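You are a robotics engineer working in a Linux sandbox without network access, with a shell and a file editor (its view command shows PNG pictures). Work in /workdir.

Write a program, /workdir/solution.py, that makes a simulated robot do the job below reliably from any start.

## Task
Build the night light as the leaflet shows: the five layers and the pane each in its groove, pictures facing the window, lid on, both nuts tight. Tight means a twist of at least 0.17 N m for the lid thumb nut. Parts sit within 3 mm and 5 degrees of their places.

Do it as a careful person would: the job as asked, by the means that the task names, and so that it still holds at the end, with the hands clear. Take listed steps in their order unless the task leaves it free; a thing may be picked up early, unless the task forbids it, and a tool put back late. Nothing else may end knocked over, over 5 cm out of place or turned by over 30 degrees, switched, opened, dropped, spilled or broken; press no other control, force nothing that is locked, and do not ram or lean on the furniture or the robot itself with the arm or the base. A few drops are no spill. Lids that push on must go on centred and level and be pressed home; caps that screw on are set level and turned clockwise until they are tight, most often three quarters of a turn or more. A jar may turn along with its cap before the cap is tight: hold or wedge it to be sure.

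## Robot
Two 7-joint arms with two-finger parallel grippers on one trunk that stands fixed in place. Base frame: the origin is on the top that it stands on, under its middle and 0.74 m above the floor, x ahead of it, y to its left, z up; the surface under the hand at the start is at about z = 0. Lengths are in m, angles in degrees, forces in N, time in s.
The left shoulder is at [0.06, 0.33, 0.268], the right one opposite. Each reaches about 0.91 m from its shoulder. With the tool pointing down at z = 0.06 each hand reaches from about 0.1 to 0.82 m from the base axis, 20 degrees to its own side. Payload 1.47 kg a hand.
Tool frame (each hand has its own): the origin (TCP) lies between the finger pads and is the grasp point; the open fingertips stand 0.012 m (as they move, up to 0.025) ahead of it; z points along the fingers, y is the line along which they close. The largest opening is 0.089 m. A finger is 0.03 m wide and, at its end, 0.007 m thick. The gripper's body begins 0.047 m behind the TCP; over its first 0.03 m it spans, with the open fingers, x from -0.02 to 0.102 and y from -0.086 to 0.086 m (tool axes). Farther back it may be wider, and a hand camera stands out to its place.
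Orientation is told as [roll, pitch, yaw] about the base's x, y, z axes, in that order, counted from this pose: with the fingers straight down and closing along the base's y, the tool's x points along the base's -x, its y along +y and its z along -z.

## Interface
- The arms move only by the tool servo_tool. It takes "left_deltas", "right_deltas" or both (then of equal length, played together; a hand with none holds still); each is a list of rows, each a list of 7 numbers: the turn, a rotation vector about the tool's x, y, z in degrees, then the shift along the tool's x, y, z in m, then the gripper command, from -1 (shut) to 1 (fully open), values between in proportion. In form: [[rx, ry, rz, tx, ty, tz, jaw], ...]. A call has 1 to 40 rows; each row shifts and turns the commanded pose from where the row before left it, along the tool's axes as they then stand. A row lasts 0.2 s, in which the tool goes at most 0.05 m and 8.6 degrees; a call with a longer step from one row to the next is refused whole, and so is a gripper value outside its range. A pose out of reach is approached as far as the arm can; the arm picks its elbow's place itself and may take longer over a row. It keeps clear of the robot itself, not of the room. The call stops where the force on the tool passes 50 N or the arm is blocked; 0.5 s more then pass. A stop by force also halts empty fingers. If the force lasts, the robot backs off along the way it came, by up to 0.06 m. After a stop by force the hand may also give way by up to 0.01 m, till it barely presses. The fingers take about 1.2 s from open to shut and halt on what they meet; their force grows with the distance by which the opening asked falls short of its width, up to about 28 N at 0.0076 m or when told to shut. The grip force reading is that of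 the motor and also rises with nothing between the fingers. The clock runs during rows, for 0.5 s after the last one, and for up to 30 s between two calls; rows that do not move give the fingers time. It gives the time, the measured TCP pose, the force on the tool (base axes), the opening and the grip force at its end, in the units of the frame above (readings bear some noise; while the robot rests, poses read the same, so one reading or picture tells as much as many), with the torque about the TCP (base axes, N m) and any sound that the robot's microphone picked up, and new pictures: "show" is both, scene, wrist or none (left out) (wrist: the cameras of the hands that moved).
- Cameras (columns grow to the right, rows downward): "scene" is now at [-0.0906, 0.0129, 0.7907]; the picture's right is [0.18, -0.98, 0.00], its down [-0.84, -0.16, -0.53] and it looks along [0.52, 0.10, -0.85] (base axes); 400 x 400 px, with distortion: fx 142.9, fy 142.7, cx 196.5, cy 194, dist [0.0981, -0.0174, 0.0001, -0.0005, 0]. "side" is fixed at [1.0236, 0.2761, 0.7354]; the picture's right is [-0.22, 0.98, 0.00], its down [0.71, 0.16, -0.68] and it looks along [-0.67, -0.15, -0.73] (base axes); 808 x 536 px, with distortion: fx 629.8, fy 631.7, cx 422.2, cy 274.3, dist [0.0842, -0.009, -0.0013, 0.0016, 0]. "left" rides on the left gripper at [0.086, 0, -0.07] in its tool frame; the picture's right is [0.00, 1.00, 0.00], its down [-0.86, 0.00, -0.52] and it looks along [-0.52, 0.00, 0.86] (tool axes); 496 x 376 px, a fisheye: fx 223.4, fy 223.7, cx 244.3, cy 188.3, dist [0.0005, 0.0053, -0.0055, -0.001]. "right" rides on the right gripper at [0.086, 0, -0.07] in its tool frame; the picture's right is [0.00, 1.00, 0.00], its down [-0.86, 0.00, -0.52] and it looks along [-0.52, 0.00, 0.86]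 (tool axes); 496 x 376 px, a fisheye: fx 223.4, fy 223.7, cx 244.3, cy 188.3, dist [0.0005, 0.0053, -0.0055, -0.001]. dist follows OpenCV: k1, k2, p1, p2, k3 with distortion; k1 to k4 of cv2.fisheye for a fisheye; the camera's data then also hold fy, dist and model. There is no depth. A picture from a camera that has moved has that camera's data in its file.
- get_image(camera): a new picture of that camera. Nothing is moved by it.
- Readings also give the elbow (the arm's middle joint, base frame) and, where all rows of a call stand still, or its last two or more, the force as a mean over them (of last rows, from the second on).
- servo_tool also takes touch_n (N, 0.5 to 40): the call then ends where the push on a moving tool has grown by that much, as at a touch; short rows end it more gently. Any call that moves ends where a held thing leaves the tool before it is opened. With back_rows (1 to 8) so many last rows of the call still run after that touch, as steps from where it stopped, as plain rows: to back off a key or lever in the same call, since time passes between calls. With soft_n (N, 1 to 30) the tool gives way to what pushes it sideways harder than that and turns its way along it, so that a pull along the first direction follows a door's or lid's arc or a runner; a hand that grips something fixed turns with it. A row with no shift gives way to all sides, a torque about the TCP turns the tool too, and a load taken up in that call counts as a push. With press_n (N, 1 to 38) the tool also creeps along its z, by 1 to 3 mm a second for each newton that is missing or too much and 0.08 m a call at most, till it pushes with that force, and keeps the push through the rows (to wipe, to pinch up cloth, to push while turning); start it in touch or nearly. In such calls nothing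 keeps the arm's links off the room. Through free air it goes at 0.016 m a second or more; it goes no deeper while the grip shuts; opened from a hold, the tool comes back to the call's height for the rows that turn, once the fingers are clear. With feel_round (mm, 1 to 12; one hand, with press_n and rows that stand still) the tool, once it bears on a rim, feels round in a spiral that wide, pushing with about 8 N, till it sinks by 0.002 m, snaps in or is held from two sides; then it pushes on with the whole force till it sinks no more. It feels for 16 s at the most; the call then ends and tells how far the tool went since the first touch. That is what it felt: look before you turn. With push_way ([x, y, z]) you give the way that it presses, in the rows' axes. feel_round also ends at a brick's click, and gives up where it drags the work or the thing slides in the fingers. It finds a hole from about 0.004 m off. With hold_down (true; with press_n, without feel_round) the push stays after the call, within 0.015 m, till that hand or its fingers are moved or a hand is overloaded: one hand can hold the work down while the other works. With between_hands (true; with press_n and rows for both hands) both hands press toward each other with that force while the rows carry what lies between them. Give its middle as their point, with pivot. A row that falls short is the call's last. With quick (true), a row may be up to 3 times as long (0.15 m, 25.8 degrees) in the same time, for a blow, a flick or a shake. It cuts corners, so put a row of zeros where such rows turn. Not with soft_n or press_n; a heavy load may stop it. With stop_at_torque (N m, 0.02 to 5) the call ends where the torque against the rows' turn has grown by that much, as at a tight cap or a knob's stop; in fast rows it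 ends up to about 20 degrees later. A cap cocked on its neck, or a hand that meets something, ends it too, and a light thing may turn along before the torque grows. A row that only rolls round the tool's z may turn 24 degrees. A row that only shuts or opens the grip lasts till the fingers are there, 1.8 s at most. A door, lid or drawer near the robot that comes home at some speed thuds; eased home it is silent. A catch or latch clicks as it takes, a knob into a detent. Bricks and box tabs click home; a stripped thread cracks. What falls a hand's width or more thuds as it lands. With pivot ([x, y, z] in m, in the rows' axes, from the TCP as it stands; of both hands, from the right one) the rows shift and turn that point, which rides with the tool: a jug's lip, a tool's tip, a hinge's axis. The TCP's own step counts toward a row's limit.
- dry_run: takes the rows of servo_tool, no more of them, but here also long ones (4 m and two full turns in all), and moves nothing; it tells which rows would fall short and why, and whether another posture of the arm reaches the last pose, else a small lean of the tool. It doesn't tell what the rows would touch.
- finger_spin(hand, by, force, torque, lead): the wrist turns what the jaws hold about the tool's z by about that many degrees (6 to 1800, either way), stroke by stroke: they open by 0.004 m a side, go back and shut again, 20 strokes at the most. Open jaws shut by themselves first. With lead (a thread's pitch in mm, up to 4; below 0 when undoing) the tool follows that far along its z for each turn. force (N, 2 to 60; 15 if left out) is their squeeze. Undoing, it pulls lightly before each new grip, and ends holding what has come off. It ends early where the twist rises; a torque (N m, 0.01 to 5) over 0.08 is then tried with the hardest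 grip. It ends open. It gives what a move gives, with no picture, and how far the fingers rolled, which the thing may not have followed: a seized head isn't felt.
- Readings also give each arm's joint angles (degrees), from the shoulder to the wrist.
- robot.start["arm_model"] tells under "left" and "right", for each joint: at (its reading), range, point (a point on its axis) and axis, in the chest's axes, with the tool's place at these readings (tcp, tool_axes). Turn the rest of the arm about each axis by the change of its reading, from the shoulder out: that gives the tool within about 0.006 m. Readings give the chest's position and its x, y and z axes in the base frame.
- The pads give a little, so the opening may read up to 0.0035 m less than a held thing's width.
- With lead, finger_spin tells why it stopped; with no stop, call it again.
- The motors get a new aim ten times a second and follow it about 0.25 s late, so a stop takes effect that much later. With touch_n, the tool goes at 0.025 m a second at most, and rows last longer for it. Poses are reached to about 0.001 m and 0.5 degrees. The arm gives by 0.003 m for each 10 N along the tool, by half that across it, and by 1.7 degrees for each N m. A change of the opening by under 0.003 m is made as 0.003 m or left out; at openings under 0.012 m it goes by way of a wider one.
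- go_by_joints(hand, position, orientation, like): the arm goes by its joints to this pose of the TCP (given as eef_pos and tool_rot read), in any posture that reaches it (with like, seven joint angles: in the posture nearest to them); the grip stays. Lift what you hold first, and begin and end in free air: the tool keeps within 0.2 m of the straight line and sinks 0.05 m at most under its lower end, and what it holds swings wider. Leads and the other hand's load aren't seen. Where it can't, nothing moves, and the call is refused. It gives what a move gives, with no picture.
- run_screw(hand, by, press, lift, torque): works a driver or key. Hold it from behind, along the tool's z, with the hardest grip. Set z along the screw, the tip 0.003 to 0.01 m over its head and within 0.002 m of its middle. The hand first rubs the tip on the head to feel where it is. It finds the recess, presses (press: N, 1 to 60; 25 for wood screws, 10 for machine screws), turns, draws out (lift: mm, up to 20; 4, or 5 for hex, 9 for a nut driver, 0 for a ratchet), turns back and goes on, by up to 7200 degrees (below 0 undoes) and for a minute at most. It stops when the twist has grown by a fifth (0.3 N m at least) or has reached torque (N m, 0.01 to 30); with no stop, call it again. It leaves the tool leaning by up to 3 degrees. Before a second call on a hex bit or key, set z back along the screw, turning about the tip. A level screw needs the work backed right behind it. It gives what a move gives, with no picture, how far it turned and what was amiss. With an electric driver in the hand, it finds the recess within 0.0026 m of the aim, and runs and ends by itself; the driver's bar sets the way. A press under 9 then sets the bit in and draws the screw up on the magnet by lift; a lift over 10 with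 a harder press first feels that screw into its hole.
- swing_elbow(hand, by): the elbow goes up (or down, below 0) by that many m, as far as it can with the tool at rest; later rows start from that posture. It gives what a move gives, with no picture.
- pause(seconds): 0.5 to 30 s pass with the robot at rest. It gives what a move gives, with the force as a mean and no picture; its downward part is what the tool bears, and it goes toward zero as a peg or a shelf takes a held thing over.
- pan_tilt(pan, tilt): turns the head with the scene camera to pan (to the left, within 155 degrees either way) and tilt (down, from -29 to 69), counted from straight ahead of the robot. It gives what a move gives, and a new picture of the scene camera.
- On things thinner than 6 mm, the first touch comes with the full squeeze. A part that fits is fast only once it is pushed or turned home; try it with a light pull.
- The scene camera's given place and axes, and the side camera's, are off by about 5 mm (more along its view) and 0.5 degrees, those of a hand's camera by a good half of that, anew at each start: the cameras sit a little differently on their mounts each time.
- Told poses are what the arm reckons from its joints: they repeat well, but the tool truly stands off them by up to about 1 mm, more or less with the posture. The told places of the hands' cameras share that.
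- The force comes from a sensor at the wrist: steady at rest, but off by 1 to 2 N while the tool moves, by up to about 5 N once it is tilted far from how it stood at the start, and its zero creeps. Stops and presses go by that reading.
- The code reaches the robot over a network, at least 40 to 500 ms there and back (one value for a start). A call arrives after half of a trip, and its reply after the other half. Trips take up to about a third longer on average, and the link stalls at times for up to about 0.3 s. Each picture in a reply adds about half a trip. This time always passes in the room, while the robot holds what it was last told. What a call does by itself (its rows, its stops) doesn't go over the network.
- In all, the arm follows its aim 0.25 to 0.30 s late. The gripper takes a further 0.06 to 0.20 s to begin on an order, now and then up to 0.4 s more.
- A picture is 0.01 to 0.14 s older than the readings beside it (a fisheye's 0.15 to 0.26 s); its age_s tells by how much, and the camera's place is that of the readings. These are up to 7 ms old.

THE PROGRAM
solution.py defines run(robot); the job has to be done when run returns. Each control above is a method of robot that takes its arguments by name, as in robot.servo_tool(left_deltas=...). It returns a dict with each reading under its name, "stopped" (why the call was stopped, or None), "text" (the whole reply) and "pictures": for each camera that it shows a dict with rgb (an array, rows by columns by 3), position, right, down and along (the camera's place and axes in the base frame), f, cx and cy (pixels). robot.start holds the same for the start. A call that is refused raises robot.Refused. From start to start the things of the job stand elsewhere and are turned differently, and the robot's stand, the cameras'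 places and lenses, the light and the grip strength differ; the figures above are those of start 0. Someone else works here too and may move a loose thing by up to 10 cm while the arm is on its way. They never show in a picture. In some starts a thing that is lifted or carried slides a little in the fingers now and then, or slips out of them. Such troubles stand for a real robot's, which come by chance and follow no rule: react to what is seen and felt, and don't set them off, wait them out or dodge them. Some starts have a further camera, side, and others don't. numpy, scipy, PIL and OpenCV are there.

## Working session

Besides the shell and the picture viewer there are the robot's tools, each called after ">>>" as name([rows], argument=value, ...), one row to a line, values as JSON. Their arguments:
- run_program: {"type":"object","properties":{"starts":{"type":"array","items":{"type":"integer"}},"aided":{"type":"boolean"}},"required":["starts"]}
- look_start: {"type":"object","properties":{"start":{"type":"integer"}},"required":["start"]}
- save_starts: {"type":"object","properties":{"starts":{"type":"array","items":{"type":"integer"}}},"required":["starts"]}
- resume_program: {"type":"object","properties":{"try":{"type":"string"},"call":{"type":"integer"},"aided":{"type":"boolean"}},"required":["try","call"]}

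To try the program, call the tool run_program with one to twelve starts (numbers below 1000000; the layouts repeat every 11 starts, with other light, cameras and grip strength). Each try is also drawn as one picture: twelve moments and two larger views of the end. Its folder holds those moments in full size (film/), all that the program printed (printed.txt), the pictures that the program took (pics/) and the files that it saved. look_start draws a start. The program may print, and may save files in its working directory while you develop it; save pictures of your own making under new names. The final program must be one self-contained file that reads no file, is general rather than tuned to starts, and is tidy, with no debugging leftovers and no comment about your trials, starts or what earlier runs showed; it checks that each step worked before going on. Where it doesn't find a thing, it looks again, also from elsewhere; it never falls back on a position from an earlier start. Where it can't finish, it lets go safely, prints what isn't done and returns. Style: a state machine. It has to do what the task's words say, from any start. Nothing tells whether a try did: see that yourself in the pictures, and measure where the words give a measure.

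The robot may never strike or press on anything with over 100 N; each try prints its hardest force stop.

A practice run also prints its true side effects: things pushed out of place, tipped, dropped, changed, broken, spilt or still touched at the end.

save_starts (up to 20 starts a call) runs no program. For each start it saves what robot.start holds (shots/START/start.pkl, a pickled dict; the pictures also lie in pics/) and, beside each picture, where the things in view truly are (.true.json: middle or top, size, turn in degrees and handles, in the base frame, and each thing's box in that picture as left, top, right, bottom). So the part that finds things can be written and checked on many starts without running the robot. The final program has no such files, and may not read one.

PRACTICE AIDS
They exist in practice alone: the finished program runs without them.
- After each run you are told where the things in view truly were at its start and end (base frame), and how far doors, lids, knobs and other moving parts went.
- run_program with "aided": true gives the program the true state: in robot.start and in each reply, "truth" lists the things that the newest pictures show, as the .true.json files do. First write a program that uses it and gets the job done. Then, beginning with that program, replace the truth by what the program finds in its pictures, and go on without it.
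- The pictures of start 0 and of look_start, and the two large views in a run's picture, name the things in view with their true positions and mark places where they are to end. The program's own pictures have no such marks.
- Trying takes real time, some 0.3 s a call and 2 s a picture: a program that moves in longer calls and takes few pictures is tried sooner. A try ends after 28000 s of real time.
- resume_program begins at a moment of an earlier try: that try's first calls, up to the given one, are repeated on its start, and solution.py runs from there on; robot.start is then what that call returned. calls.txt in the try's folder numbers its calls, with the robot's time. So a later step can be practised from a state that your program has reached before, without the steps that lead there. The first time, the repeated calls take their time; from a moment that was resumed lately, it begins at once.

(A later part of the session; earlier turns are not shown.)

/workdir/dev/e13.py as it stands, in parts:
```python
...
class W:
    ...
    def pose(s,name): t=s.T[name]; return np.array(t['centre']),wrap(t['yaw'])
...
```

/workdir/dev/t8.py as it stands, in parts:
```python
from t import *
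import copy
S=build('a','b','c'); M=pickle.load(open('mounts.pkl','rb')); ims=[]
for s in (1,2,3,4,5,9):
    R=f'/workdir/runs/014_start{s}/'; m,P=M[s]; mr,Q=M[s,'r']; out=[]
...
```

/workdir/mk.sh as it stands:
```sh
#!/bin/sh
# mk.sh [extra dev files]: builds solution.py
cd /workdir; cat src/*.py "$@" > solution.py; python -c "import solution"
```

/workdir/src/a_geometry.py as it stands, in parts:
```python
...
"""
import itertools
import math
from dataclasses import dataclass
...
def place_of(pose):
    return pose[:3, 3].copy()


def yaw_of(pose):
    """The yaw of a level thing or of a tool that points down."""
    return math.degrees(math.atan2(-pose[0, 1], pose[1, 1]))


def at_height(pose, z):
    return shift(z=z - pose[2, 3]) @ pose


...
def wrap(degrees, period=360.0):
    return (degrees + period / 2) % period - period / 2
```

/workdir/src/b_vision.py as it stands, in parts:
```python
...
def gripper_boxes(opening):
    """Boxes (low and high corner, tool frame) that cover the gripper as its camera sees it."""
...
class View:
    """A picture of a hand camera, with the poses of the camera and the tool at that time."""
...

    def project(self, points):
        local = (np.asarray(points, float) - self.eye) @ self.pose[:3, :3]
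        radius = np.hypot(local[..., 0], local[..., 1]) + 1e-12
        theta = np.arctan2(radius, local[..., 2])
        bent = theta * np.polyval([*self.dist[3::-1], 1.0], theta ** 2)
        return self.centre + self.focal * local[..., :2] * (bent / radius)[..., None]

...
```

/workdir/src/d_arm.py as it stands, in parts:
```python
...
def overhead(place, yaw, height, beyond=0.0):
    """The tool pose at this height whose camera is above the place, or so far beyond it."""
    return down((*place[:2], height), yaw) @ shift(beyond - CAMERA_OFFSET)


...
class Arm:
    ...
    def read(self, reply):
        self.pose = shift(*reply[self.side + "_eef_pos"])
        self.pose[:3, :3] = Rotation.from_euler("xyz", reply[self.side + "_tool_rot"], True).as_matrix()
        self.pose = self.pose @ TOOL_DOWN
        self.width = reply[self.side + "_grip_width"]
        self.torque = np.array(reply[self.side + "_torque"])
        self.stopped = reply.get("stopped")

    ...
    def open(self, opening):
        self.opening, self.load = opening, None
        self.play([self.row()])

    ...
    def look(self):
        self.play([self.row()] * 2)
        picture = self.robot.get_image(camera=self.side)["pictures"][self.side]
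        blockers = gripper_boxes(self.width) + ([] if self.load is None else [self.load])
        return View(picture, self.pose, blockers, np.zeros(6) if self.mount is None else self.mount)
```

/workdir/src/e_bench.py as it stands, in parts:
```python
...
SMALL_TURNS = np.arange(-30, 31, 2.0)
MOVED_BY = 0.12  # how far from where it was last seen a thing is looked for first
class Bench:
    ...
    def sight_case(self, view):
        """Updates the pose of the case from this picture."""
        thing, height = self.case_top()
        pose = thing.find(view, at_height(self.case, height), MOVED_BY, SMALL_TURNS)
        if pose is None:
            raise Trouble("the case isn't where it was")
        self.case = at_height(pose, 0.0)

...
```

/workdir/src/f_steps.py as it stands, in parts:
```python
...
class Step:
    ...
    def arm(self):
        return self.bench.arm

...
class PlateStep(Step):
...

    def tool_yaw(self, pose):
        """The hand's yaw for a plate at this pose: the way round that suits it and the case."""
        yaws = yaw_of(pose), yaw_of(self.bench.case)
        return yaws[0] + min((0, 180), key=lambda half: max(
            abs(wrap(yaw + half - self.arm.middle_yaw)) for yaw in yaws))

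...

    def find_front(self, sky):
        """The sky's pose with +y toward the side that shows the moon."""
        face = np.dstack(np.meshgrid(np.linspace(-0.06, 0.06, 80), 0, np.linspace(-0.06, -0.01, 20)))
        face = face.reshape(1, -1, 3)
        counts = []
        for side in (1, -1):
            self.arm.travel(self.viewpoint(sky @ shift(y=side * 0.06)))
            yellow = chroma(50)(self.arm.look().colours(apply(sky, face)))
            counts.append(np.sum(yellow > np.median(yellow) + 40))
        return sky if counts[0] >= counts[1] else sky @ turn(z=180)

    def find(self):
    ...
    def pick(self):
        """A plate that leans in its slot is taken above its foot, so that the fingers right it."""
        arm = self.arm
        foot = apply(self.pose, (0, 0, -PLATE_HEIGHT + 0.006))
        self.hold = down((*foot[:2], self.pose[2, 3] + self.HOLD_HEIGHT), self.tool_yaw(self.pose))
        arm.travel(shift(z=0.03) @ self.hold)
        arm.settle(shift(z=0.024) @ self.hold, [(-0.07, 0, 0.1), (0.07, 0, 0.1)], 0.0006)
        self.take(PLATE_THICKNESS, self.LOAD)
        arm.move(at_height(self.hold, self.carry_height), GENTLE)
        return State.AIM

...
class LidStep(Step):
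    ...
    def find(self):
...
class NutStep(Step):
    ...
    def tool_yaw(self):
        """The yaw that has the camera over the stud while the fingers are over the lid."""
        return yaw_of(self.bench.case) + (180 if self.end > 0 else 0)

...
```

View /workdir/v1.png

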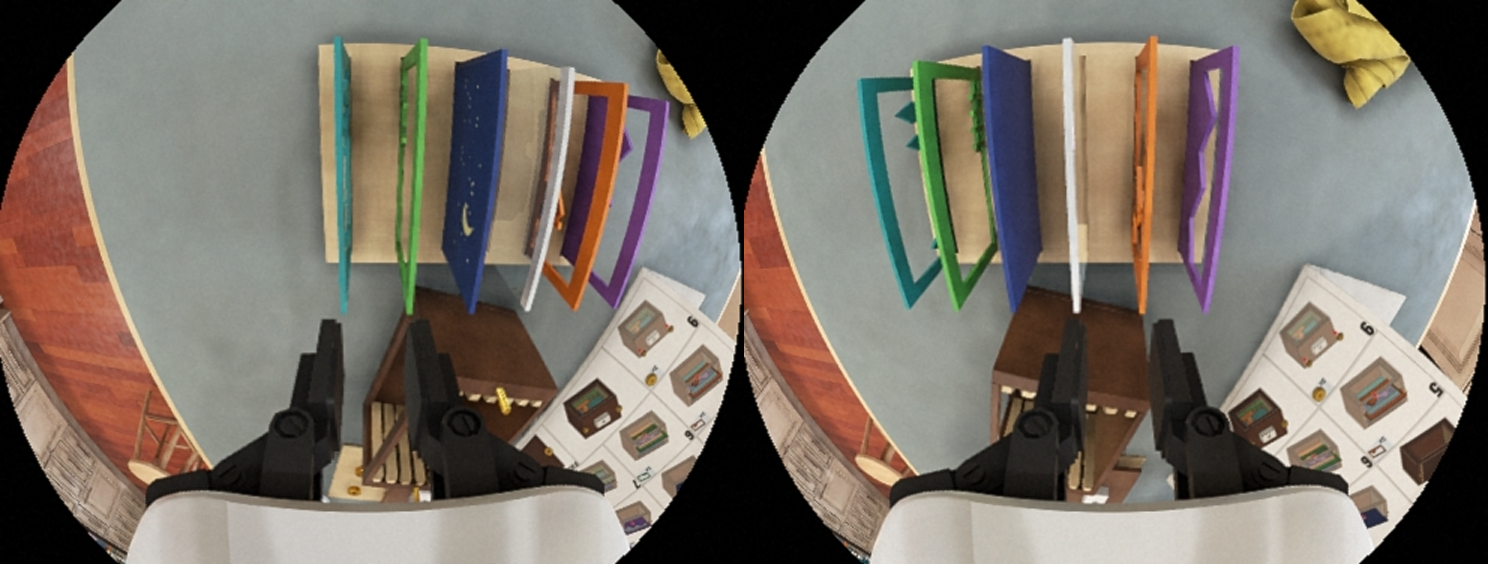

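```bash
cd /workdir; cat > dev/ed.py <<'E'
def sub(f,*pairs):
    f='/workdir/src/'+f if '/' not in f else f
    s=open(f).read()
    for a,b in zip(pairs[::2],pairs[1::2]):
        assert s.count(a)==1,(s.count(a),a)
        s=s.replace(a,b)
    open(f,'w').write(s)
def span(f,a,b,new):
    f='/workdir/src/'+f if '/' not in f else f
    s=open(f).read(); i=s.index(a); j=s.index(b,i) if b else len(s)
    open(f,'w').write(s[:i]+new+s[j:])
E
cd dev; python - <<'E'
from ed import *
sub('a_geometry.py','import itertools\n','import copy\nimport itertools\n')
sub('b_vision.py','    def project(self','''    def past(self, load):
        """The same picture, without what lies behind this box in the tool's frame."""
        view = copy.copy(self)
        view.blockers = self.blockers + ([] if load is None else [load])
        return view

    def project(self''')
sub('d_arm.py','''        blockers = gripper_boxes(self.width) + ([] if self.load is None else [self.load])
        return View(picture, self.pose, blockers, np.zeros(6) if self.mount is None else self.mount)''','''        mount = np.zeros(6) if self.mount is None else self.mount
        return View(picture, self.pose, gripper_boxes(self.width), mount)''')
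sub('e_bench.py','thing.find(view, at_height(self.case, height), MOVED_BY, SMALL_TURNS)','thing.find(view.past(self.arm.load), at_height(self.case, height), MOVED_BY, SMALL_TURNS)')
span('f_steps.py','    def tool_yaw(self, pose):','    def find_front','''    @staticmethod
    def viewpoint(pose, beyond=0.04):
        """The tool pose that has the camera in the plate's plane."""
        return overhead(place_of(pose), 180 + wrap(yaw_of(pose), 180), pose[2, 3] + 0.085, beyond)

''')
sub('f_steps.py','''        face = np.dstack(np.meshgrid(np.linspace(-0.06, 0.06, 80), 0, np.linspace(-0.06, -0.01, 20)))
        face = face.reshape(1, -1, 3)
''','''        xs, zs = np.meshgrid(np.linspace(-0.06, 0.06, 80), np.linspace(-0.06, -0.01, 20))
        face = np.dstack([xs, 0 * xs, zs])
''','''self.HOLD_HEIGHT), self.tool_yaw(self.pose))''','''self.HOLD_HEIGHT), yaw_of(self.viewpoint(self.pose)))''')
E
cd ..; ./mk.sh dev/debug.py
```

```text
(no output)
```

>>> run_program(starts=[1,2,9], aided=true)

```text
start 1: the program ran to its end; ended at 127 s after 96 calls; force stops 0; side effects: none; picture: runs/018_start1/film.png
truly, at the start (base frame, m): night light case middle [0.439, 0.173, 0.066], turned -179.0 degrees; sky layer middle [0.665, 0.138, 0.054], turned -179.0 degrees; mountain layer middle [0.667, 0.024, 0.054], turned -179.0 degrees; forest layer middle [0.664, 0.214, 0.054], turned -179.0 degrees; cottage layer middle [0.666, 0.062, 0.054], turned -179.0 degrees; meadow layer middle [0.664, 0.176, 0.054], turned -179.0 degrees; night light pane middle [0.666, 0.1, 0.054], turned -179.0 degrees; lamp lid middle [0.222, 0.099, 0.03], turned -179.0 degrees; lid thumb nut middle [0.261, 0.209, 0.013], turned 91.0 degrees; lid thumb nut middle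 [0.181, 0.208, 0.013], turned 91.0 degrees; night light leaflet middle [0.32, -0.144, 0.133], turned 171.0 degrees; lamp lid board middle [0.221, 0.144, 0.008], turned -179.0 degrees; layer rack middle [0.665, 0.119, 0.008], turned -179.0 degrees
truly, at the end (base frame, m): night light case middle [0.439, 0.173, 0.066], turned -179.0 degrees; sky layer middle [0.439, 0.135, 0.062], turned -179.0 degrees; mountain layer middle [0.667, 0.024, 0.054], turned -179.0 degrees; forest layer middle [0.664, 0.214, 0.054], turned -179.0 degrees; cottage layer middle [0.666, 0.062, 0.054], turned -179.0 degrees; meadow layer middle [0.664, 0.176, 0.054], turned -179.0 degrees; night light pane middle [0.666, 0.1, 0.054], turned -179.0 degrees; lamp lid middle [0.222, 0.099, 0.03], turned -179.0 degrees; lid thumb nut middle [0.261, 0.209, 0.013], turned 91.0 degrees; lid thumb nut middle [0.181, 0.208, 0.013], turned 91.0 degrees; night light leaflet middle [0.32, -0.144, 0.133], turned 171.0 degrees
mountain layer, FIND: the left hand didn't get where it should
mountain layer, FIND: the left hand didn't get where it should
mountain layer, FIND: the left hand didn't get where it should
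mountain layer, FIND: the left hand didn't get where it should
mountain layer, FIND: the left hand didn't get where it should
mountain layer, FIND: the left hand didn't get where it should
Not done: mountain layer, forest layer, cottage layer, meadow layer, pane, lid, first nut, second nut

start 2: the program ran to its end; ended at 123 s after 98 calls; force stops 0; side effects: none; picture: runs/018_start2/film.png
truly, at the start (base frame, m): night light case middle [0.456, 0.124, 0.066], turned 165.0 degrees; sky layer middle [0.67, 0.134, 0.054], turned 180.0 degrees; mountain layer middle [0.67, 0.02, 0.054], turned -180.0 degrees; forest layer middle [0.67, 0.21, 0.054], turned 180.0 degrees; cottage layer middle [0.67, 0.058, 0.054], turned 180.0 degrees; meadow layer middle [0.67, 0.172, 0.054], turned 180.0 degrees; night light pane middle [0.67, 0.096, 0.054], turned 180.0 degrees; lamp lid middle [0.166, 0.101, 0.03], turned 169.0 degrees; lid thumb nut middle [0.226, 0.201, 0.013], turned 79.0 degrees; lid thumb nut middle [0.148, 0.217, 0.013], turned 79.0 degrees; night light leaflet middle [0.355, -0.159, 0.133], turned 167.0 degrees; lamp lid board middle [0.175, 0.145, 0.008], turned 169.0 degrees
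truly, at the end (base frame, m): night light case middle [0.456, 0.124, 0.066], turned 165.0 degrees; sky layer middle [0.446, 0.088, 0.062], turned 165.0 degrees; mountain layer middle [0.67, 0.02, 0.054], turned -180.0 degrees; forest layer middle [0.67, 0.21, 0.054], turned -180.0 degrees; cottage layer middle [0.67, 0.058, 0.054], turned -180.0 degrees; meadow layer middle [0.67, 0.172, 0.054], turned -180.0 degrees; night light pane middle [0.67, 0.096, 0.054], turned -180.0 degrees; lamp lid middle [0.166, 0.101, 0.03], turned 169.0 degrees; lid thumb nut middle [0.226, 0.201, 0.013], turned 79.0 degrees; lid thumb nut middle [0.148, 0.217, 0.013], turned 79.0 degrees; night light leaflet middle [0.355, -0.159, 0.133], turned 167.0 degrees
mountain layer, FIND: the left hand didn't get where it should
mountain layer, FIND: the left hand didn't get where it should
mountain layer, FIND: the left hand didn't get where it should
mountain layer, FIND: the left hand didn't get where it should
mountain layer, FIND: the left hand didn't get where it should
mountain layer, FIND: the left hand didn't get where it should
Not done: mountain layer, forest layer, cottage layer, meadow layer, pane, lid, first nut, second nut

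start 9: the program ran to its end; ended at 152 s after 119 calls; force stops 0; side effects: none; picture: runs/018_start9/film.png
truly, at the start (base frame, m): night light case middle [0.451, 0.111, 0.066], turned 155.0 degrees; sky layer middle [0.67, 0.134, 0.054], turned 180.0 degrees; mountain layer middle [0.67, 0.02, 0.054], turned -180.0 degrees; forest layer middle [0.67, 0.21, 0.054], turned 180.0 degrees; cottage layer middle [0.67, 0.058, 0.054], turned 180.0 degrees; meadow layer middle [0.67, 0.172, 0.054], turned 180.0 degrees; night light pane middle [0.67, 0.096, 0.054], turned 180.0 degrees; lamp lid middle [0.183, 0.108, 0.03], turned 173.0 degrees; lid thumb nut middle [0.237, 0.212, 0.013], turned 83.0 degrees; lid thumb nut middle [0.158, 0.222, 0.013], turned 83.0 degrees; night light leaflet middle [0.307, -0.126, 0.133], turned 178.0 degrees; lamp lid board middle [0.189, 0.152, 0.008], turned 173.0 degrees
truly, at the end (base frame, m): night light case middle [0.451, 0.111, 0.066], turned 155.0 degrees; sky layer middle [0.436, 0.077, 0.062], turned 155.0 degrees; mountain layer middle [0.67, 0.02, 0.054], turned 180.0 degrees; forest layer middle [0.67, 0.21, 0.054], turned 180.0 degrees; cottage layer middle [0.67, 0.058, 0.054], turned 180.0 degrees; meadow layer middle [0.67, 0.172, 0.054], turned 180.0 degrees; night light pane middle [0.67, 0.096, 0.054], turned 180.0 degrees; lamp lid middle [0.183, 0.108, 0.03], turned 173.0 degrees; lid thumb nut middle [0.237, 0.212, 0.013], turned 83.0 degrees; lid thumb nut middle [0.158, 0.222, 0.013], turned 83.0 degrees; night light leaflet middle [0.307, -0.126, 0.133], turned 178.0 degrees
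mountain layer, FIND: the left hand didn't get where it should
mountain layer, FIND: the left hand didn't get where it should
mountain layer, FIND: the left hand didn't get where it should
mountain layer, FIND: the left hand didn't get where it should
mountain layer, FIND: the left hand didn't get where it should
mountain layer, FIND: the left hand didn't get where it should
Not done: mountain layer, forest layer, cottage layer, meadow layer, pane, lid, first nut, second nut
```

```bash
cd /workdir; cut -c1-200 runs/018_start2/log.txt | grep -v "TRUTH" | sed -n '28,70p'; tail -22 runs/018_start2/calls.txt | cut -c1-250 | head -12
```

```text
  49.7 #43     fit sky layer [9, 12] [669.9 134.6 103. ] y0.1 r[-0.  -0.2] sup 0.93 
  49.7 #43 sky layer PICK
  58.0 #48     settled [-0.1  0.6 -0.1  0.2] [669.8 134.7 134.1] y179.9 r[0. 0.]
  59.6 #49     felt True [669.7 134.7 109.3] y180.0 r[-0.1 -0.1] goal z 110.0
  61.1 #50     jaws 0.0 0.0029 T [ 0.01 -0.02  0.  ]
  61.1 #50     grip [0.31 0.   7.1 ] [0. 0. 0.]
  64.7 #51 sky layer AIM
  68.7 #54   look 13 left [446.7  88.6 248.9] y164.5 r[0.1 0. ]
  68.7 #54     fit case [13] [456.8 124.8   0. ] y-15.6 r[0. 0.] sup 0.90 
  71.2 #57   look 14 left [445.7  89.1 228.4] y164.5 r[0.1 0. ]
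  71.2 #57     fit case [14] [456.8 124.6   0. ] y-15.5 r[0. 0.] sup 0.90 
  71.2 #57     fit sky layer [14] [446.8  88.8 221.3] y-15.5 r[0.1 0.1] sup 1.00 
  71.2 #57     grip [ 1.12 -0.04  7.1 ] [ 0.06  0.   -0.04]
  74.3 #59     settled [-0.  -0.1 -0.  -0.1] [445.3  88.6 225.5] y164.5 r[0.2 0. ]
  74.3 #59 sky layer PLACE
  78.9 #60     felt True [446.1  88.8 130. ] y164.5 r[-0.2  0.3] goal z 130.1
  80.3 #61     jaws 0.008 0.0079 T [0.   0.01 0.  ]
  81.5 #62 sky layer CHECK
  83.5 #65   look 15 left [403.4 101.1 196.3] y164.5 r[-0.3  0. ]
  83.5 #65     fit case [15] [457.  124.4   0. ] y-15.5 r[0. 0.] sup 0.92 
  83.5 #65     fit sky layer [15] [446.4  87.5 112.8] y-15.4 r[0. 0.] sup 1.00 
  83.5 #65 sky layer NEXT
  83.5 #65 mountain layer FIND
  85.0 #66     jaws 0.024 0.0239 T [-0.01  0.02 -0.01]
  85.0 #66     fit mountain layer [1] [666.6  20.8 103. ] y-0.4 r[-0.  -0.4] sup 0.93 
  89.4 #70   look 16 left [621.1  21.3 187.4] y179.6 r[-0.3  0.1]
  89.4 #70     fit mountain layer [16] [670.6  20.4 103. ] y-0.1 r[-0.  -0.2] sup 1.00 
  90.9 #71 TROUBLE the left hand didn't get where it should -> FIND
  90.9 #71 mountain layer FIND
  91.7 #72     jaws 0.024 0.0239 T [ 0.    0.01 -0.01]
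  91.7 #72     fit mountain layer [1] [666.6  20.8 103. ] y-0.4 r[-0.  -0.4] sup 0.93 
  94.8 #75   look 17 left [621.2  20.4 188.1] y179.8 r[0.1 0.1]
  94.8 #75     fit mountain layer [17] [670.6  20.4 103. ] y-0.0 r[-0.  -0.2] sup 1.00 
  96.4 #76 TROUBLE the left hand didn't get where it should -> FIND
  96.4 #76 mountain layer FIND
  97.2 #77     jaws 0.024 0.0239 T [-0.01  0.    0.  ]
  97.2 #77     fit mountain layer [1] [666.6  20.8 103. ] y-0.4 r[-0.  -0.4] sup 0.93 
 100.3 #80   look 18 left [621.4  20.9 188.6] y179.6 r[0.1 0.1]
 100.3 #80     fit mountain layer [18] [670.5  20.5 103. ] y-0.1 r[-0.  -0.1] sup 0.93 
 102.0 #81 TROUBLE the left hand didn't get where it should -> FIND
 102.0 #81 mountain layer FIND
 102.8 #82     jaws 0.024 0.0239 T [0.08 0.01 0.  ]
 102.8 #82     fit mountain layer [1] [666.6  20.8 103. ] y-0.4 r[-0.  -0.4] sup 0.93 
77 97.2 s servo_tool
78 99.3 s servo_tool
79 100.3 s servo_tool
80 100.3 s get_image
81 102.0 s servo_tool
82 102.8 s servo_tool
83 104.9 s servo_tool
84 105.9 s servo_tool
85 105.9 s get_image
86 107.6 s servo_tool
87 108.4 s servo_tool
88 110.6 s servo_tool
```

```bash
cd /workdir && cat mk.sh && wc -l src/*.py && cat src/a_geometry.py src/b_vision.py
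```

```text
#!/bin/sh
# mk.sh [extra dev files]: builds solution.py
cd /workdir; cat src/*.py "$@" > solution.py; python -c "import solution"
   97 src/a_geometry.py
  244 src/b_vision.py
   98 src/c_things.py
  158 src/d_arm.py
  131 src/e_bench.py
  330 src/f_steps.py
   52 src/g_machine.py
 1110 total
"""Builds the night light: six plates into the case, the lid on, both thumb nuts tight.

The left hand places the plates, the right hand the lid and the nuts. Every thing is found in the
hand cameras' pictures by fitting its edges, and is looked at again right before it is touched.
Lengths are in m and angles in degrees; a pose is a 4 x 4 matrix in the base frame.
"""
import copy
import itertools
import math
from dataclasses import dataclass
from enum import Enum, auto
from typing import Callable

import cv2
import numpy as np
from scipy.ndimage import gaussian_filter1d
from scipy.optimize import least_squares
from scipy.spatial.transform import Rotation

# ---------------------------------------------------------------------------------------- poses

TOOL_DOWN = np.diag([-1.0, 1.0, -1.0, 1.0])


def shift(x=0.0, y=0.0, z=0.0):
    pose = np.eye(4)
    pose[:3, 3] = x, y, z
    return pose


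def turn(x=0.0, y=0.0, z=0.0):
    """The pose turned by this rotation vector."""
    pose = np.eye(4)
    pose[:3, :3] = Rotation.from_rotvec([x, y, z], degrees=True).as_matrix()
    return pose


def level(place, yaw=0.0):
    return shift(*place) @ turn(z=yaw)


def down(place, yaw=0.0):
    """The tool pose with the fingers straight down."""
    return level(place, yaw) @ TOOL_DOWN


def nudge(pose, step):
    """The pose moved along its own axes by step = (x, y, z in mm, rotation vector)."""
    return pose @ shift(*np.asarray(step[:3]) / 1000) @ turn(*step[3:])


def inverse(pose):
    return np.linalg.inv(pose)


def apply(pose, points):
    return np.asarray(points, float) @ pose[:3, :3].T + pose[:3, 3]


def place_of(pose):
    return pose[:3, 3].copy()


def yaw_of(pose):
    """The yaw of a level thing or of a tool that points down."""
    return math.degrees(math.atan2(-pose[0, 1], pose[1, 1]))


def at_height(pose, z):
    return shift(z=z - pose[2, 3]) @ pose


def upright(pose):
    return level(place_of(pose), yaw_of(pose))


def turned_like(pose, other):
    """The pose, or the pose turned half round, whichever is turned more like the other."""
    return pose if pose[:3, 1] @ other[:3, 1] > 0 else pose @ turn(z=180)


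def distance(a, b):
    return float(np.linalg.norm(a[:3, 3] - b[:3, 3]))


def rotation_between(a, b):
    """The rotation vector, in a's axes, that turns a into b."""
    return Rotation.from_matrix(a[:3, :3].T @ b[:3, :3]).as_rotvec(degrees=True)


def angle(a, b):
    return float(np.linalg.norm(rotation_between(a, b)))


def wrap(degrees, period=360.0):
    return (degrees + period / 2) % period - period / 2


# --------------------------------------------------------------------------------------- vision

SHIFT_ONLY, LEVEL_ONLY = (1e3, 1e3, 0, 0, 0, 0), (1e3, 1e3, 0, 0, 0, 1e3)


def green(rgb):
    return rgb[..., 1]


def whiteness(rgb):
    return rgb.min(axis=-1)


def chroma(hue):
    """A function that tells how far colours stand from grey toward this hue."""
    weights = np.cos(np.radians(hue - np.array([0, 120, 240]))).astype(np.float32)
    return lambda rgb: rgb @ weights


def likeness(hue, saturation):
    """A function that is above zero only for colours near this hue and over this saturation."""
    along, across = chroma(hue), chroma(hue + 90)
    return lambda rgb: np.maximum(along(rgb) - 1.5 * abs(across(rgb)) - saturation * rgb.max(axis=-1), 0)


def fingertip(opening):
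    """How far the fingertips stand ahead of the TCP."""
    return 0.0245 - 1.55 * opening ** 2


def gripper_boxes(opening):
    """Boxes (low and high corner, tool frame) that cover the gripper as its camera sees it."""
    half, tip = opening / 2, fingertip(opening) + 0.002
    boxes = [((-0.03, -0.1, -0.2), (0.03, 0.1, -0.045))]
    for side in (-1, 1):
        for depth, width, front in ((0.017, 0.009, tip), (0.009, 0.016, tip - 0.008),
                                    (0.017, 0.03, tip - 0.04), (0.017, 0.06, tip - 0.055)):
            low, high = sorted((side * (half - 0.001), side * (half + width)))
            boxes.append(((-depth, low, -0.06), (depth, high, front)))
    return boxes


class View:
    """A picture of a hand camera, with the poses of the camera and the tool at that time."""

    def __init__(self, picture, tool, blockers, mount):
        self.rgb = np.asarray(picture["rgb"], np.float32)
        self.focal = np.array([picture["f"], picture["fy"]])
        self.centre = np.array([picture["cx"], picture["cy"]])
        self.dist = picture["dist"]
        axes = np.array([picture["right"], picture["down"], picture["along"]]).T
        self.told = shift(*picture["position"])
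        self.told[:3, :3] = Rotation.from_matrix(axes).as_matrix()
        self.tool = tool
        self.blockers = blockers
        self.remount(mount)

    def remount(self, mount):
        """Applies the measured error of the camera's mount."""
        self.pose = nudge(self.told, mount)
        self.eye = place_of(self.pose)

    def past(self, load):
        """The same picture, without what lies behind this box in the tool's frame."""
        view = copy.copy(self)
        view.blockers = self.blockers + ([] if load is None else [load])
        return view

    def project(self, points):
        local = (np.asarray(points, float) - self.eye) @ self.pose[:3, :3]
        radius = np.hypot(local[..., 0], local[..., 1]) + 1e-12
        theta = np.arctan2(radius, local[..., 2])
        bent = theta * np.polyval([*self.dist[3::-1], 1.0], theta ** 2)
        return self.centre + self.focal * local[..., :2] * (bent / radius)[..., None]

    def sees(self, points):
        """Which points are in the picture and not behind the gripper or its load."""
        pixels = self.project(points)
        size = np.array(self.rgb.shape[1::-1])
        seen = np.all((pixels > 4) & (pixels < size - 5), axis=-1)
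        seen &= np.linalg.norm(pixels - self.centre, axis=-1) < size[0] / 2 - 12
        to_tool = inverse(self.tool)
        eye = apply(to_tool, self.eye)
        rays = apply(to_tool, points) - eye + 1e-12
        for low, high in self.blockers:
            a, b = (low - eye) / rays, (high - eye) / rays
            enter, leave = np.minimum(a, b).max(axis=-1), np.maximum(a, b).min(axis=-1)
            seen &= (enter > leave) | (enter > 1) | (leave < 0)
        return seen

    def pick(self, pixels):
        """The colours at these pixel positions."""
        flat = np.asarray(pixels, np.float32).reshape(-1, pixels.shape[-2], 2)
        colours = cv2.remap(self.rgb, flat, None, cv2.INTER_CUBIC, borderMode=cv2.BORDER_REPLICATE)
        return colours.reshape(*pixels.shape[:-1], 3)

    def colours(self, points):
        return self.pick(self.project(points))


@dataclass
class Edges:
    """Points on a thing's edges, in its own frame. Across each, along `rise`, the thing's tint
    grows. An edge shows from in front of its `face`, and only from behind its `side`, if any."""
    point: np.ndarray
    along: np.ndarray
    rise: np.ndarray
    face: np.ndarray
    side: np.ndarray

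    def __add__(self, other):
        return Edges(*(np.vstack(pair) for pair in zip(vars(self).values(), vars(other).values())))

    def __getitem__(self, chosen):
        return Edges(*(values[chosen] for values in vars(self).values()))

    def moved(self, pose):
        point, *directions = vars(self).values()
        return Edges(apply(pose, point), *(values @ pose[:3, :3].T for values in directions))

    def shown(self, view):
        to_eye = view.eye - self.point
        facing = (np.sum(to_eye * self.face, axis=1) > 0) & (np.sum(to_eye * self.side, axis=1) <= 0)
        return facing & view.sees(self.point)


def flat_edges(points, outward, bright, solid):
    """Edges round a level face that is brighter or darker than what surrounds it. The sides of a
    solid look like its face, so its edges show only as its silhouette."""
    points, outward = np.array(points, float), np.array(outward, float)
    up = np.tile((0.0, 0.0, 1.0), (len(points), 1))
    return Edges(points, np.cross(outward, up), -outward if bright else outward, up, outward * solid)


def rectangle(centre, size, spacing, bright=True, solid=True, margin=0.002):
    points, outward = [], []
    for axis in (0, 1):
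        reach = max(size[1 - axis] / 2 - margin, 0)
        for offset in np.linspace(-reach, reach, max(2, round(2 * reach / spacing) + 1)):
            for sign in (-1, 1):
                normal = sign * np.eye(3)[axis]
                points.append(centre + normal * size[axis] / 2 + offset * np.eye(3)[1 - axis])
                outward.append(normal)
    return flat_edges(points, outward, bright, solid)


def circle(centre, diameter, count, bright=True, solid=False):
    angles = np.linspace(0, 2 * math.pi, count, endpoint=False)
    outward = np.stack([np.cos(angles), np.sin(angles), 0 * angles], axis=1)
    return flat_edges(centre + outward * diameter / 2, outward, bright, solid)


def cylinder(top, bottom, diameter, count):
    """The silhouette of an upright cylinder between two heights, seen from above."""
    foot = circle((0, 0, bottom), diameter, count)
    foot.face = -foot.rise
    return circle((0, 0, top), diameter, count, solid=True) + foot


def find_edges(view, edges, tint, reach):
    """Searches across each edge, up to `reach` pixels. Returns which edges are in view, which of
    all were found, and for each the pixel found and the direction across."""
    pixels = view.project(edges.point)
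    along = view.project(edges.point + 1e-4 * edges.along) - pixels
    along /= np.linalg.norm(along, axis=1, keepdims=True) + 1e-12
    across = along[:, ::-1] * (-1, 1)
    rise = view.project(edges.point + 1e-4 * edges.rise) - pixels
    across *= np.sign(np.sum(rise * across, axis=1, keepdims=True))
    steps = np.arange(-reach - 1, reach + 1.01, 0.25)
    line = pixels[:, None] + steps[:, None] * across[:, None]
    colours = sum(view.pick(line + k * along[:, None]) for k in (-0.8, 0, 0.8)) / 3
    slope = 4 * gaussian_filter1d(tint(colours), 2, axis=1, order=1, mode="nearest")
    best = np.argmax(slope[:, 4:-4], axis=1) + 4
    before, peak, after = (slope[np.arange(len(best)), best + k] for k in (-1, 0, 1))
    offset = steps[best] + np.clip((before - after) / (before - 2 * peak + after - 1e-9), -2, 2) / 8
    seen = edges.shown(view)
    found = seen & (peak >= before) & (peak >= after) & (peak > 4)
    return seen, found, pixels + offset[:, None] * across, across


def fit(views, edges, tint, pose, freedom=LEVEL_ONLY, reaches=(3, 2, 1.5), mount=None, seeds=None):
    """Moves the pose until the edges lie on those in the pictures. `freedom` is how far it may be
    off along each of its axes (mm, degrees). A given `mount` is refined as well, in place, starting
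    from `seeds`, the poses that the pictures give one by one.
    Returns the pose and the share of the visible edges that the worst picture bears out."""
    spread = np.r_[freedom, np.zeros(6) if mount is None else (5, 5, 5, 0.5, 0.5, 0.5)]
    free = spread > 0
    steps = np.r_[np.zeros(6), np.zeros(6) if mount is None else mount]

    def misses(values):
        steps[free] = values
        points = apply(nudge(pose, steps[:6]), edges.point)
        result = []
        for view, (_, found, pixels, across) in zip(views, finds):
            if mount is not None:
                view.remount(steps[6:])
            result.append(np.sum((view.project(points) - pixels) * across, axis=1)[found])
        return result

    def residuals(values):
        return np.concatenate([*misses(values), 0.3 * values / spread[free]])

    for reach in reaches:
        finds = [find_edges(view, edges.moved(seed), tint, reach)
                 for view, seed in zip(views, seeds or [nudge(pose, steps[:6])] * len(views))]
        best = least_squares(residuals, steps[free], loss="soft_l1" if seeds else "cauchy",
                             f_scale=reach / 4, max_nfev=40).x
        support = min(np.sum(np.abs(miss) < 0.8) / max(find[0].sum(), 12)
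                      for miss, find in zip(misses(best), finds))
        seeds = None
    if mount is not None:
        mount[:] = steps[6:]
    return nudge(pose, steps[:6]), support


def search(view, edges, tint, guess, radius, yaws, cell=0.0015):
    """The level pose within `radius` of the guess, turned by one of `yaws`, whose edges match the
    picture best."""
    size = np.linalg.norm(edges.point[:, :2], axis=1).max() + 3 * cell
    pad, span = math.ceil(size / cell), math.ceil(radius / cell)
    steps = np.arange(-span - pad, span + pad + 1) * cell
    xs, ys = np.meshgrid(steps, steps)
    layers = []
    for height in np.unique(edges.point[:, 2]):
        points = apply(guess, np.dstack([xs, ys, np.full_like(xs, height)]))
        image = cv2.GaussianBlur(np.ascontiguousarray(tint(view.colours(points))), (0, 0), 0.8)
        slope = np.dstack([cv2.Sobel(image, -1, 1, 0), cv2.Sobel(image, -1, 0, 1)]) / 8
        slope *= view.sees(points)[..., None] / (np.linalg.norm(slope, axis=2, keepdims=True) + 6)
        layers.append((slope, edges[edges.point[:, 2] == height]))
    best_score, best = -np.inf, guess
    for yaw in yaws:
        score = np.zeros((2 * span + 1, 2 * span + 1), np.float32)
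        for slope, layer in layers:
            turned = layer.moved(turn(z=yaw))
            columns, rows = (np.round(turned.point[:, :2] / cell).astype(int) + pad).T
            kernel = np.zeros((2 * pad + 1, 2 * pad + 1, 2), np.float32)
            np.add.at(kernel, (rows, columns), turned.rise[:, :2])
            score += cv2.matchTemplate(slope, kernel, cv2.TM_CCORR)
        _, top, _, (column, row) = cv2.minMaxLoc(score)
        if top > best_score:
            best_score = top
            best = guess @ level(((column - span) * cell, (row - span) * cell, 0), yaw)
    return best
```

```bash
cd /workdir && cat src/c_things.py src/d_arm.py
```

```text
# --------------------------------------------------------------------------------------- things

CASE_LENGTH, CASE_WIDTH, CASE_HEIGHT = 0.176, 0.112, 0.112
GROOVE_PITCH, GROOVE_TOP = 0.015, 0.111
STUD_OFFSET, STUD_TOP = 0.0815, 0.132
PLATE_LENGTH, PLATE_THICKNESS, PLATE_HEIGHT, RACK_TOP = 0.146, 0.003, 0.099, 0.103
LID_THICKNESS, LID_REST = 0.008, 0.016
LAMP_LENGTH, LAMP_WIDTH, LAMP_TOP = 0.060, 0.034, 0.028
NUT_DIAMETER, NUT_HEAD, NUT_HEIGHT, BOARD_TOP = 0.0245, 0.009, 0.013, 0.006
HALF_TURN = np.arange(-90, 90, 2.0)


@dataclass
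class Thing:
    """What a thing looks like. Its `outline` in the `coarse` tint picks it out from the others,
    its `edges` in the `fine` tint give its exact pose."""
    name: str
    outline: Edges
    coarse: Callable
    edges: Edges
    fine: Callable
    freedom: tuple
    least_support: float

    def refine(self, views, guess, freedom=None, reaches=(3, 2, 1.5)):
        """Its pose, if it is within a few pixels of the guess, else None."""
        pose, support = fit(views, self.edges, self.fine, guess, freedom or self.freedom, reaches)
        return pose if support >= self.least_support else None

    def find(self, view, guess, radius, yaws=HALF_TURN):
        """Its pose, if it is within `radius` of the guess and about as high, else None."""
        rough = search(view, self.outline, self.coarse, guess, radius, yaws)
        return self.refine([view], rough, reaches=(5, 3, 2, 1.5))


def make_case():
    """The origin is under its middle; +y is the window's side."""
    edges = rectangle((0, 0, CASE_HEIGHT), (CASE_LENGTH, CASE_WIDTH), 0.008, bright=False)
    for end in (-1, 1):
        for rib in range(-3, 4):
            centre = (end * 0.07135, rib * GROOVE_PITCH, CASE_HEIGHT)
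            edges += rectangle(centre, (0.0061, 0.0074), 1, solid=False)
    return Thing("case", edges, green, edges, green, LEVEL_ONLY, 0.5)


def make_plate(name, hue=None, saturation=None):
    """The origin is in the middle of its top edge. The pane, without a hue, shows only that edge."""
    top = rectangle((0, 0, 0), (PLATE_LENGTH, PLATE_THICKNESS), 0.006)
    if hue is None:
        top.side[:, 0] = 0
        return Thing(name, top, whiteness, top, whiteness, LEVEL_ONLY, 0.7)
    end = rectangle((0, 0, 0), (PLATE_HEIGHT, PLATE_THICKNESS), 0.008).moved(
        shift(PLATE_LENGTH / 2, 0, -PLATE_HEIGHT / 2) @ turn(y=90))
    return Thing(name, top, likeness(hue, saturation), top + end + end.moved(turn(z=180)),
                 chroma(hue), (1e3, 1e3, 0, 5, 0, 1e3), 0.55)


def make_lid():
    """The origin is in the middle of its underside."""
    edges = (rectangle((0, 0, LID_THICKNESS), (CASE_LENGTH, CASE_WIDTH), 0.01, bright=False)
             + rectangle((0, 0, LAMP_TOP), (LAMP_LENGTH, LAMP_WIDTH), 0.004, margin=0.005)
             + circle((0, 0, LAMP_TOP + 0.001), 0.01, 12, bright=False))
    return Thing("lid", edges, green, edges, green, (1e3, 1e3, 5, 0, 0, 1e3), 0.6)


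def make_stud():
    """The origin is in the middle of its tip."""
    edges = cylinder(-0.002, -0.012, 0.0058, 16)
    return Thing("stud", edges[:16], BRASS, edges, chroma(48), SHIFT_ONLY, 0.6)


def make_nut():
    """The origin is in the middle of its head's top."""
    head = cylinder(0, -NUT_HEAD, 0.0235, 32)
    return Thing("nut", head[:32], BRASS, head + NUT_HOLE, chroma(48), SHIFT_ONLY, 0.6)


BRASS = likeness(43, 0.4)
NUT_HOLE = circle((0, 0, 0), 0.0058, 16, bright=False)
CASE, LID, STUD, NUT = make_case(), make_lid(), make_stud(), make_nut()
PLATES = [make_plate("sky layer", 229, 0.2), make_plate("mountain layer", 275, 0.15),
          make_plate("forest layer", 180, 0.25), make_plate("cottage layer", 24, 0.42),
          make_plate("meadow layer", 109, 0.2), make_plate("pane")]


def window_forward(view, case):
    """The case's pose with +y toward the long wall that looks least like its rim."""
    def shade(points):
        colours = view.colours(apply(case, np.reshape(points, (1, -1, 3))))[0]
        return np.median(colours / colours.sum(axis=1, keepdims=True), axis=0)

    rim = shade([(x, y, CASE_HEIGHT) for x in (-STUD_OFFSET, STUD_OFFSET) for y in (-0.04, -0.02, 0.02, 0.04)])
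    walls = [shade([(x, side * 0.052, z) for x in (-0.04, -0.02, 0, 0.02, 0.04) for z in (0.05, 0.06, 0.07, 0.08)])
             for side in (1, -1)]
    front, back = (np.linalg.norm(wall - rim) for wall in walls)
    return case if front > back else case @ turn(z=180)


# ----------------------------------------------------------------------------------------- arms

FULL_OPENING, CAMERA_OFFSET = 0.0887, 0.086
FAST, GENTLE, SLOW = 0.04, 0.01, 0.003  # m in a row
ROW_TURN, MOST_ROWS = 7.5, 40
CLEAR_HEIGHT = 0.18
SHOULDER_ROOM = 0.2
LEFT_SHOULDER = np.array([0.06, 0.33])


class Trouble(Exception):
    """A step didn't work."""


class Slipped(Trouble):
    """What the hand held has left the fingers."""


def overhead(place, yaw, height, beyond=0.0):
    """The tool pose at this height whose camera is above the place, or so far beyond it."""
    return down((*place[:2], height), yaw) @ shift(beyond - CAMERA_OFFSET)


def aloft(pose, height):
    """The pose at this height, moved out from the left shoulder if it is too near it."""
    away = pose[:2, 3] - LEFT_SHOULDER
    push = away * max(SHOULDER_ROOM / np.linalg.norm(away) - 1, 0)
    return shift(*push) @ at_height(pose, height)


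class Arm:
    """One arm with its gripper and camera. `pose` is measured, `aim` is what was last commanded."""

    def __init__(self, robot, side):
        self.robot, self.side = robot, side
        self.sign = 1 if side == "left" else -1
        self.middle_yaw = 140 if side == "left" else -120  # the wrist turns half round each way
        self.mount = None
        self.opening = FULL_OPENING
        self.load = None  # a box round what it holds, in the tool's frame
        self.read(robot.start)
        self.aim = self.pose

    def read(self, reply):
        self.pose = shift(*reply[self.side + "_eef_pos"])
        self.pose[:3, :3] = Rotation.from_euler("xyz", reply[self.side + "_tool_rot"], True).as_matrix()
        self.pose = self.pose @ TOOL_DOWN
        self.width = reply[self.side + "_grip_width"]
        self.torque = np.array(reply[self.side + "_torque"])
        self.stopped = reply.get("stopped")

    @property
    def height(self):
        return self.pose[2, 3]

    def row(self, *step):
        return [*map(float, step or [0] * 6), float(np.clip(2 * self.opening / FULL_OPENING - 1, -1, 1))]

    def coordinates(self, pose):
        """Place, yaw, roll and pitch, with the yaw counted so that the wrist passes no stop."""
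        yaw, *tilt = Rotation.from_matrix((pose @ TOOL_DOWN)[:3, :3]).as_euler("ZXY", degrees=True)
        return np.r_[place_of(pose), self.middle_yaw + wrap(yaw - self.middle_yaw), tilt]

    def between(self, start, goal, fraction):
        values = (1 - fraction) * self.coordinates(start) + fraction * self.coordinates(goal)
        pose = shift(*values[:3])
        pose[:3, :3] = Rotation.from_euler("ZXY", values[3:], degrees=True).as_matrix()
        return pose @ TOOL_DOWN

    def rows(self, start, goal, step, turn_step=ROW_TURN):
        change = self.coordinates(goal) - self.coordinates(start)
        count = math.ceil(max(np.linalg.norm(change[:3]) / step, np.linalg.norm(change[3:]) / turn_step, 1))
        poses = [self.between(start, goal, k / count) for k in range(count + 1)]
        return [self.row(*rotation_between(a, b), *place_of(inverse(a) @ b))
                for a, b in zip(poses, poses[1:])]

    def reaches(self, *goals):
        poses = [self.aim, *goals]
        rows = [row for a, b in zip(poses, poses[1:]) for row in self.rows(a, b, 0.1, 30)]
        return "fall short" not in self.robot.dry_run(**{self.side + "_deltas": rows})["text"]

    def play(self, rows, **options):
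        for first in range(0, len(rows), MOST_ROWS):
            part = rows[first:first + MOST_ROWS]
            self.read(self.robot.servo_tool(**{self.side + "_deltas": part}, **options))
            for row in part:
                self.aim = self.aim @ shift(*row[3:6]) @ turn(*row[:3])
            if self.stopped:
                self.aim = self.pose
                break
        if self.load is not None and (self.width < 0.001 or "left the tool" in (self.stopped or "")):
            self.load = None
            raise Slipped("it slipped out of the fingers")

    def move(self, goal, step=FAST):
        self.play(self.rows(self.aim, goal, step))
        if self.stopped or distance(self.pose, goal) > 0.005 or angle(self.pose, goal) > 3:
            self.aim = self.pose
            raise Trouble(f"the {self.side} hand didn't get where it should")

    def travel(self, goal, height=CLEAR_HEIGHT, step=FAST):
        """Goes up to this height at least, across, and down to the goal."""
        if self.aim[2, 3] < height - 0.002:
            self.move(aloft(self.aim, height), step)
        across = aloft(goal, max(height, self.aim[2, 3], goal[2, 3]))
        self.move(across, step)
        if distance(across, goal) > 1e-4:
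            self.move(goal, step)

    def feel_toward(self, goal, touch, step=SLOW):
        """Goes toward the goal until it is there or has twice felt a touch at the same place.
        Tells whether it got there."""
        touched_at = None
        while True:
            self.play(self.rows(self.aim, goal, step), touch_n=touch)
            if not self.stopped:
                return distance(self.pose, goal) < 0.004
            if touched_at is not None and distance(touched_at, goal) - distance(self.pose, goal) < 0.001:
                return False
            touched_at = self.pose

    def settle(self, goal, points, tolerance=0.0004):
        """Corrects the pose until these points, in the tool's frame, are above their goals.
        Between corrections a small shake frees the joints."""
        shake = []
        for _ in range(8):
            self.play(shake + self.rows(self.aim, goal, GENTLE) + [self.row()] * 2)
            self.aim = self.between(self.aim, self.pose, 0.6)
            if np.abs(apply(self.pose, points) - apply(goal, points))[:, :2].max() < tolerance:
                return
            shake = [self.row(0.5, 0.5, 0.5, 0, 0, -0.002), self.row(-0.5, -0.5, -0.5, 0, 0, 0.002)]

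    def open(self, opening):
        self.opening, self.load = opening, None
        self.play([self.row()])

    def grasp(self, width, load):
        """Shuts the fingers and makes sure that they hold something of this width."""
        opening = self.opening
        self.open(0.0)
        if not max(width - 0.004, 0.0012) < self.width < width + 0.002:
            self.open(opening)
            raise Trouble("the fingers didn't get hold of it")
        self.load = load

    def spin(self, degrees, torque, lead):
        """Turns what is between the fingers. Tells whether the twist rose to this torque."""
        self.read(self.robot.finger_spin(hand=self.side, by=degrees, force=15, torque=torque, lead=lead))
        self.aim, self.opening = self.pose, self.width
        return "twist" in (self.stopped or "")

    def look(self):
        self.play([self.row()] * 2)
        picture = self.robot.get_image(camera=self.side)["pictures"][self.side]
        mount = np.zeros(6) if self.mount is None else self.mount
        return View(picture, self.pose, gripper_boxes(self.width), mount)
```

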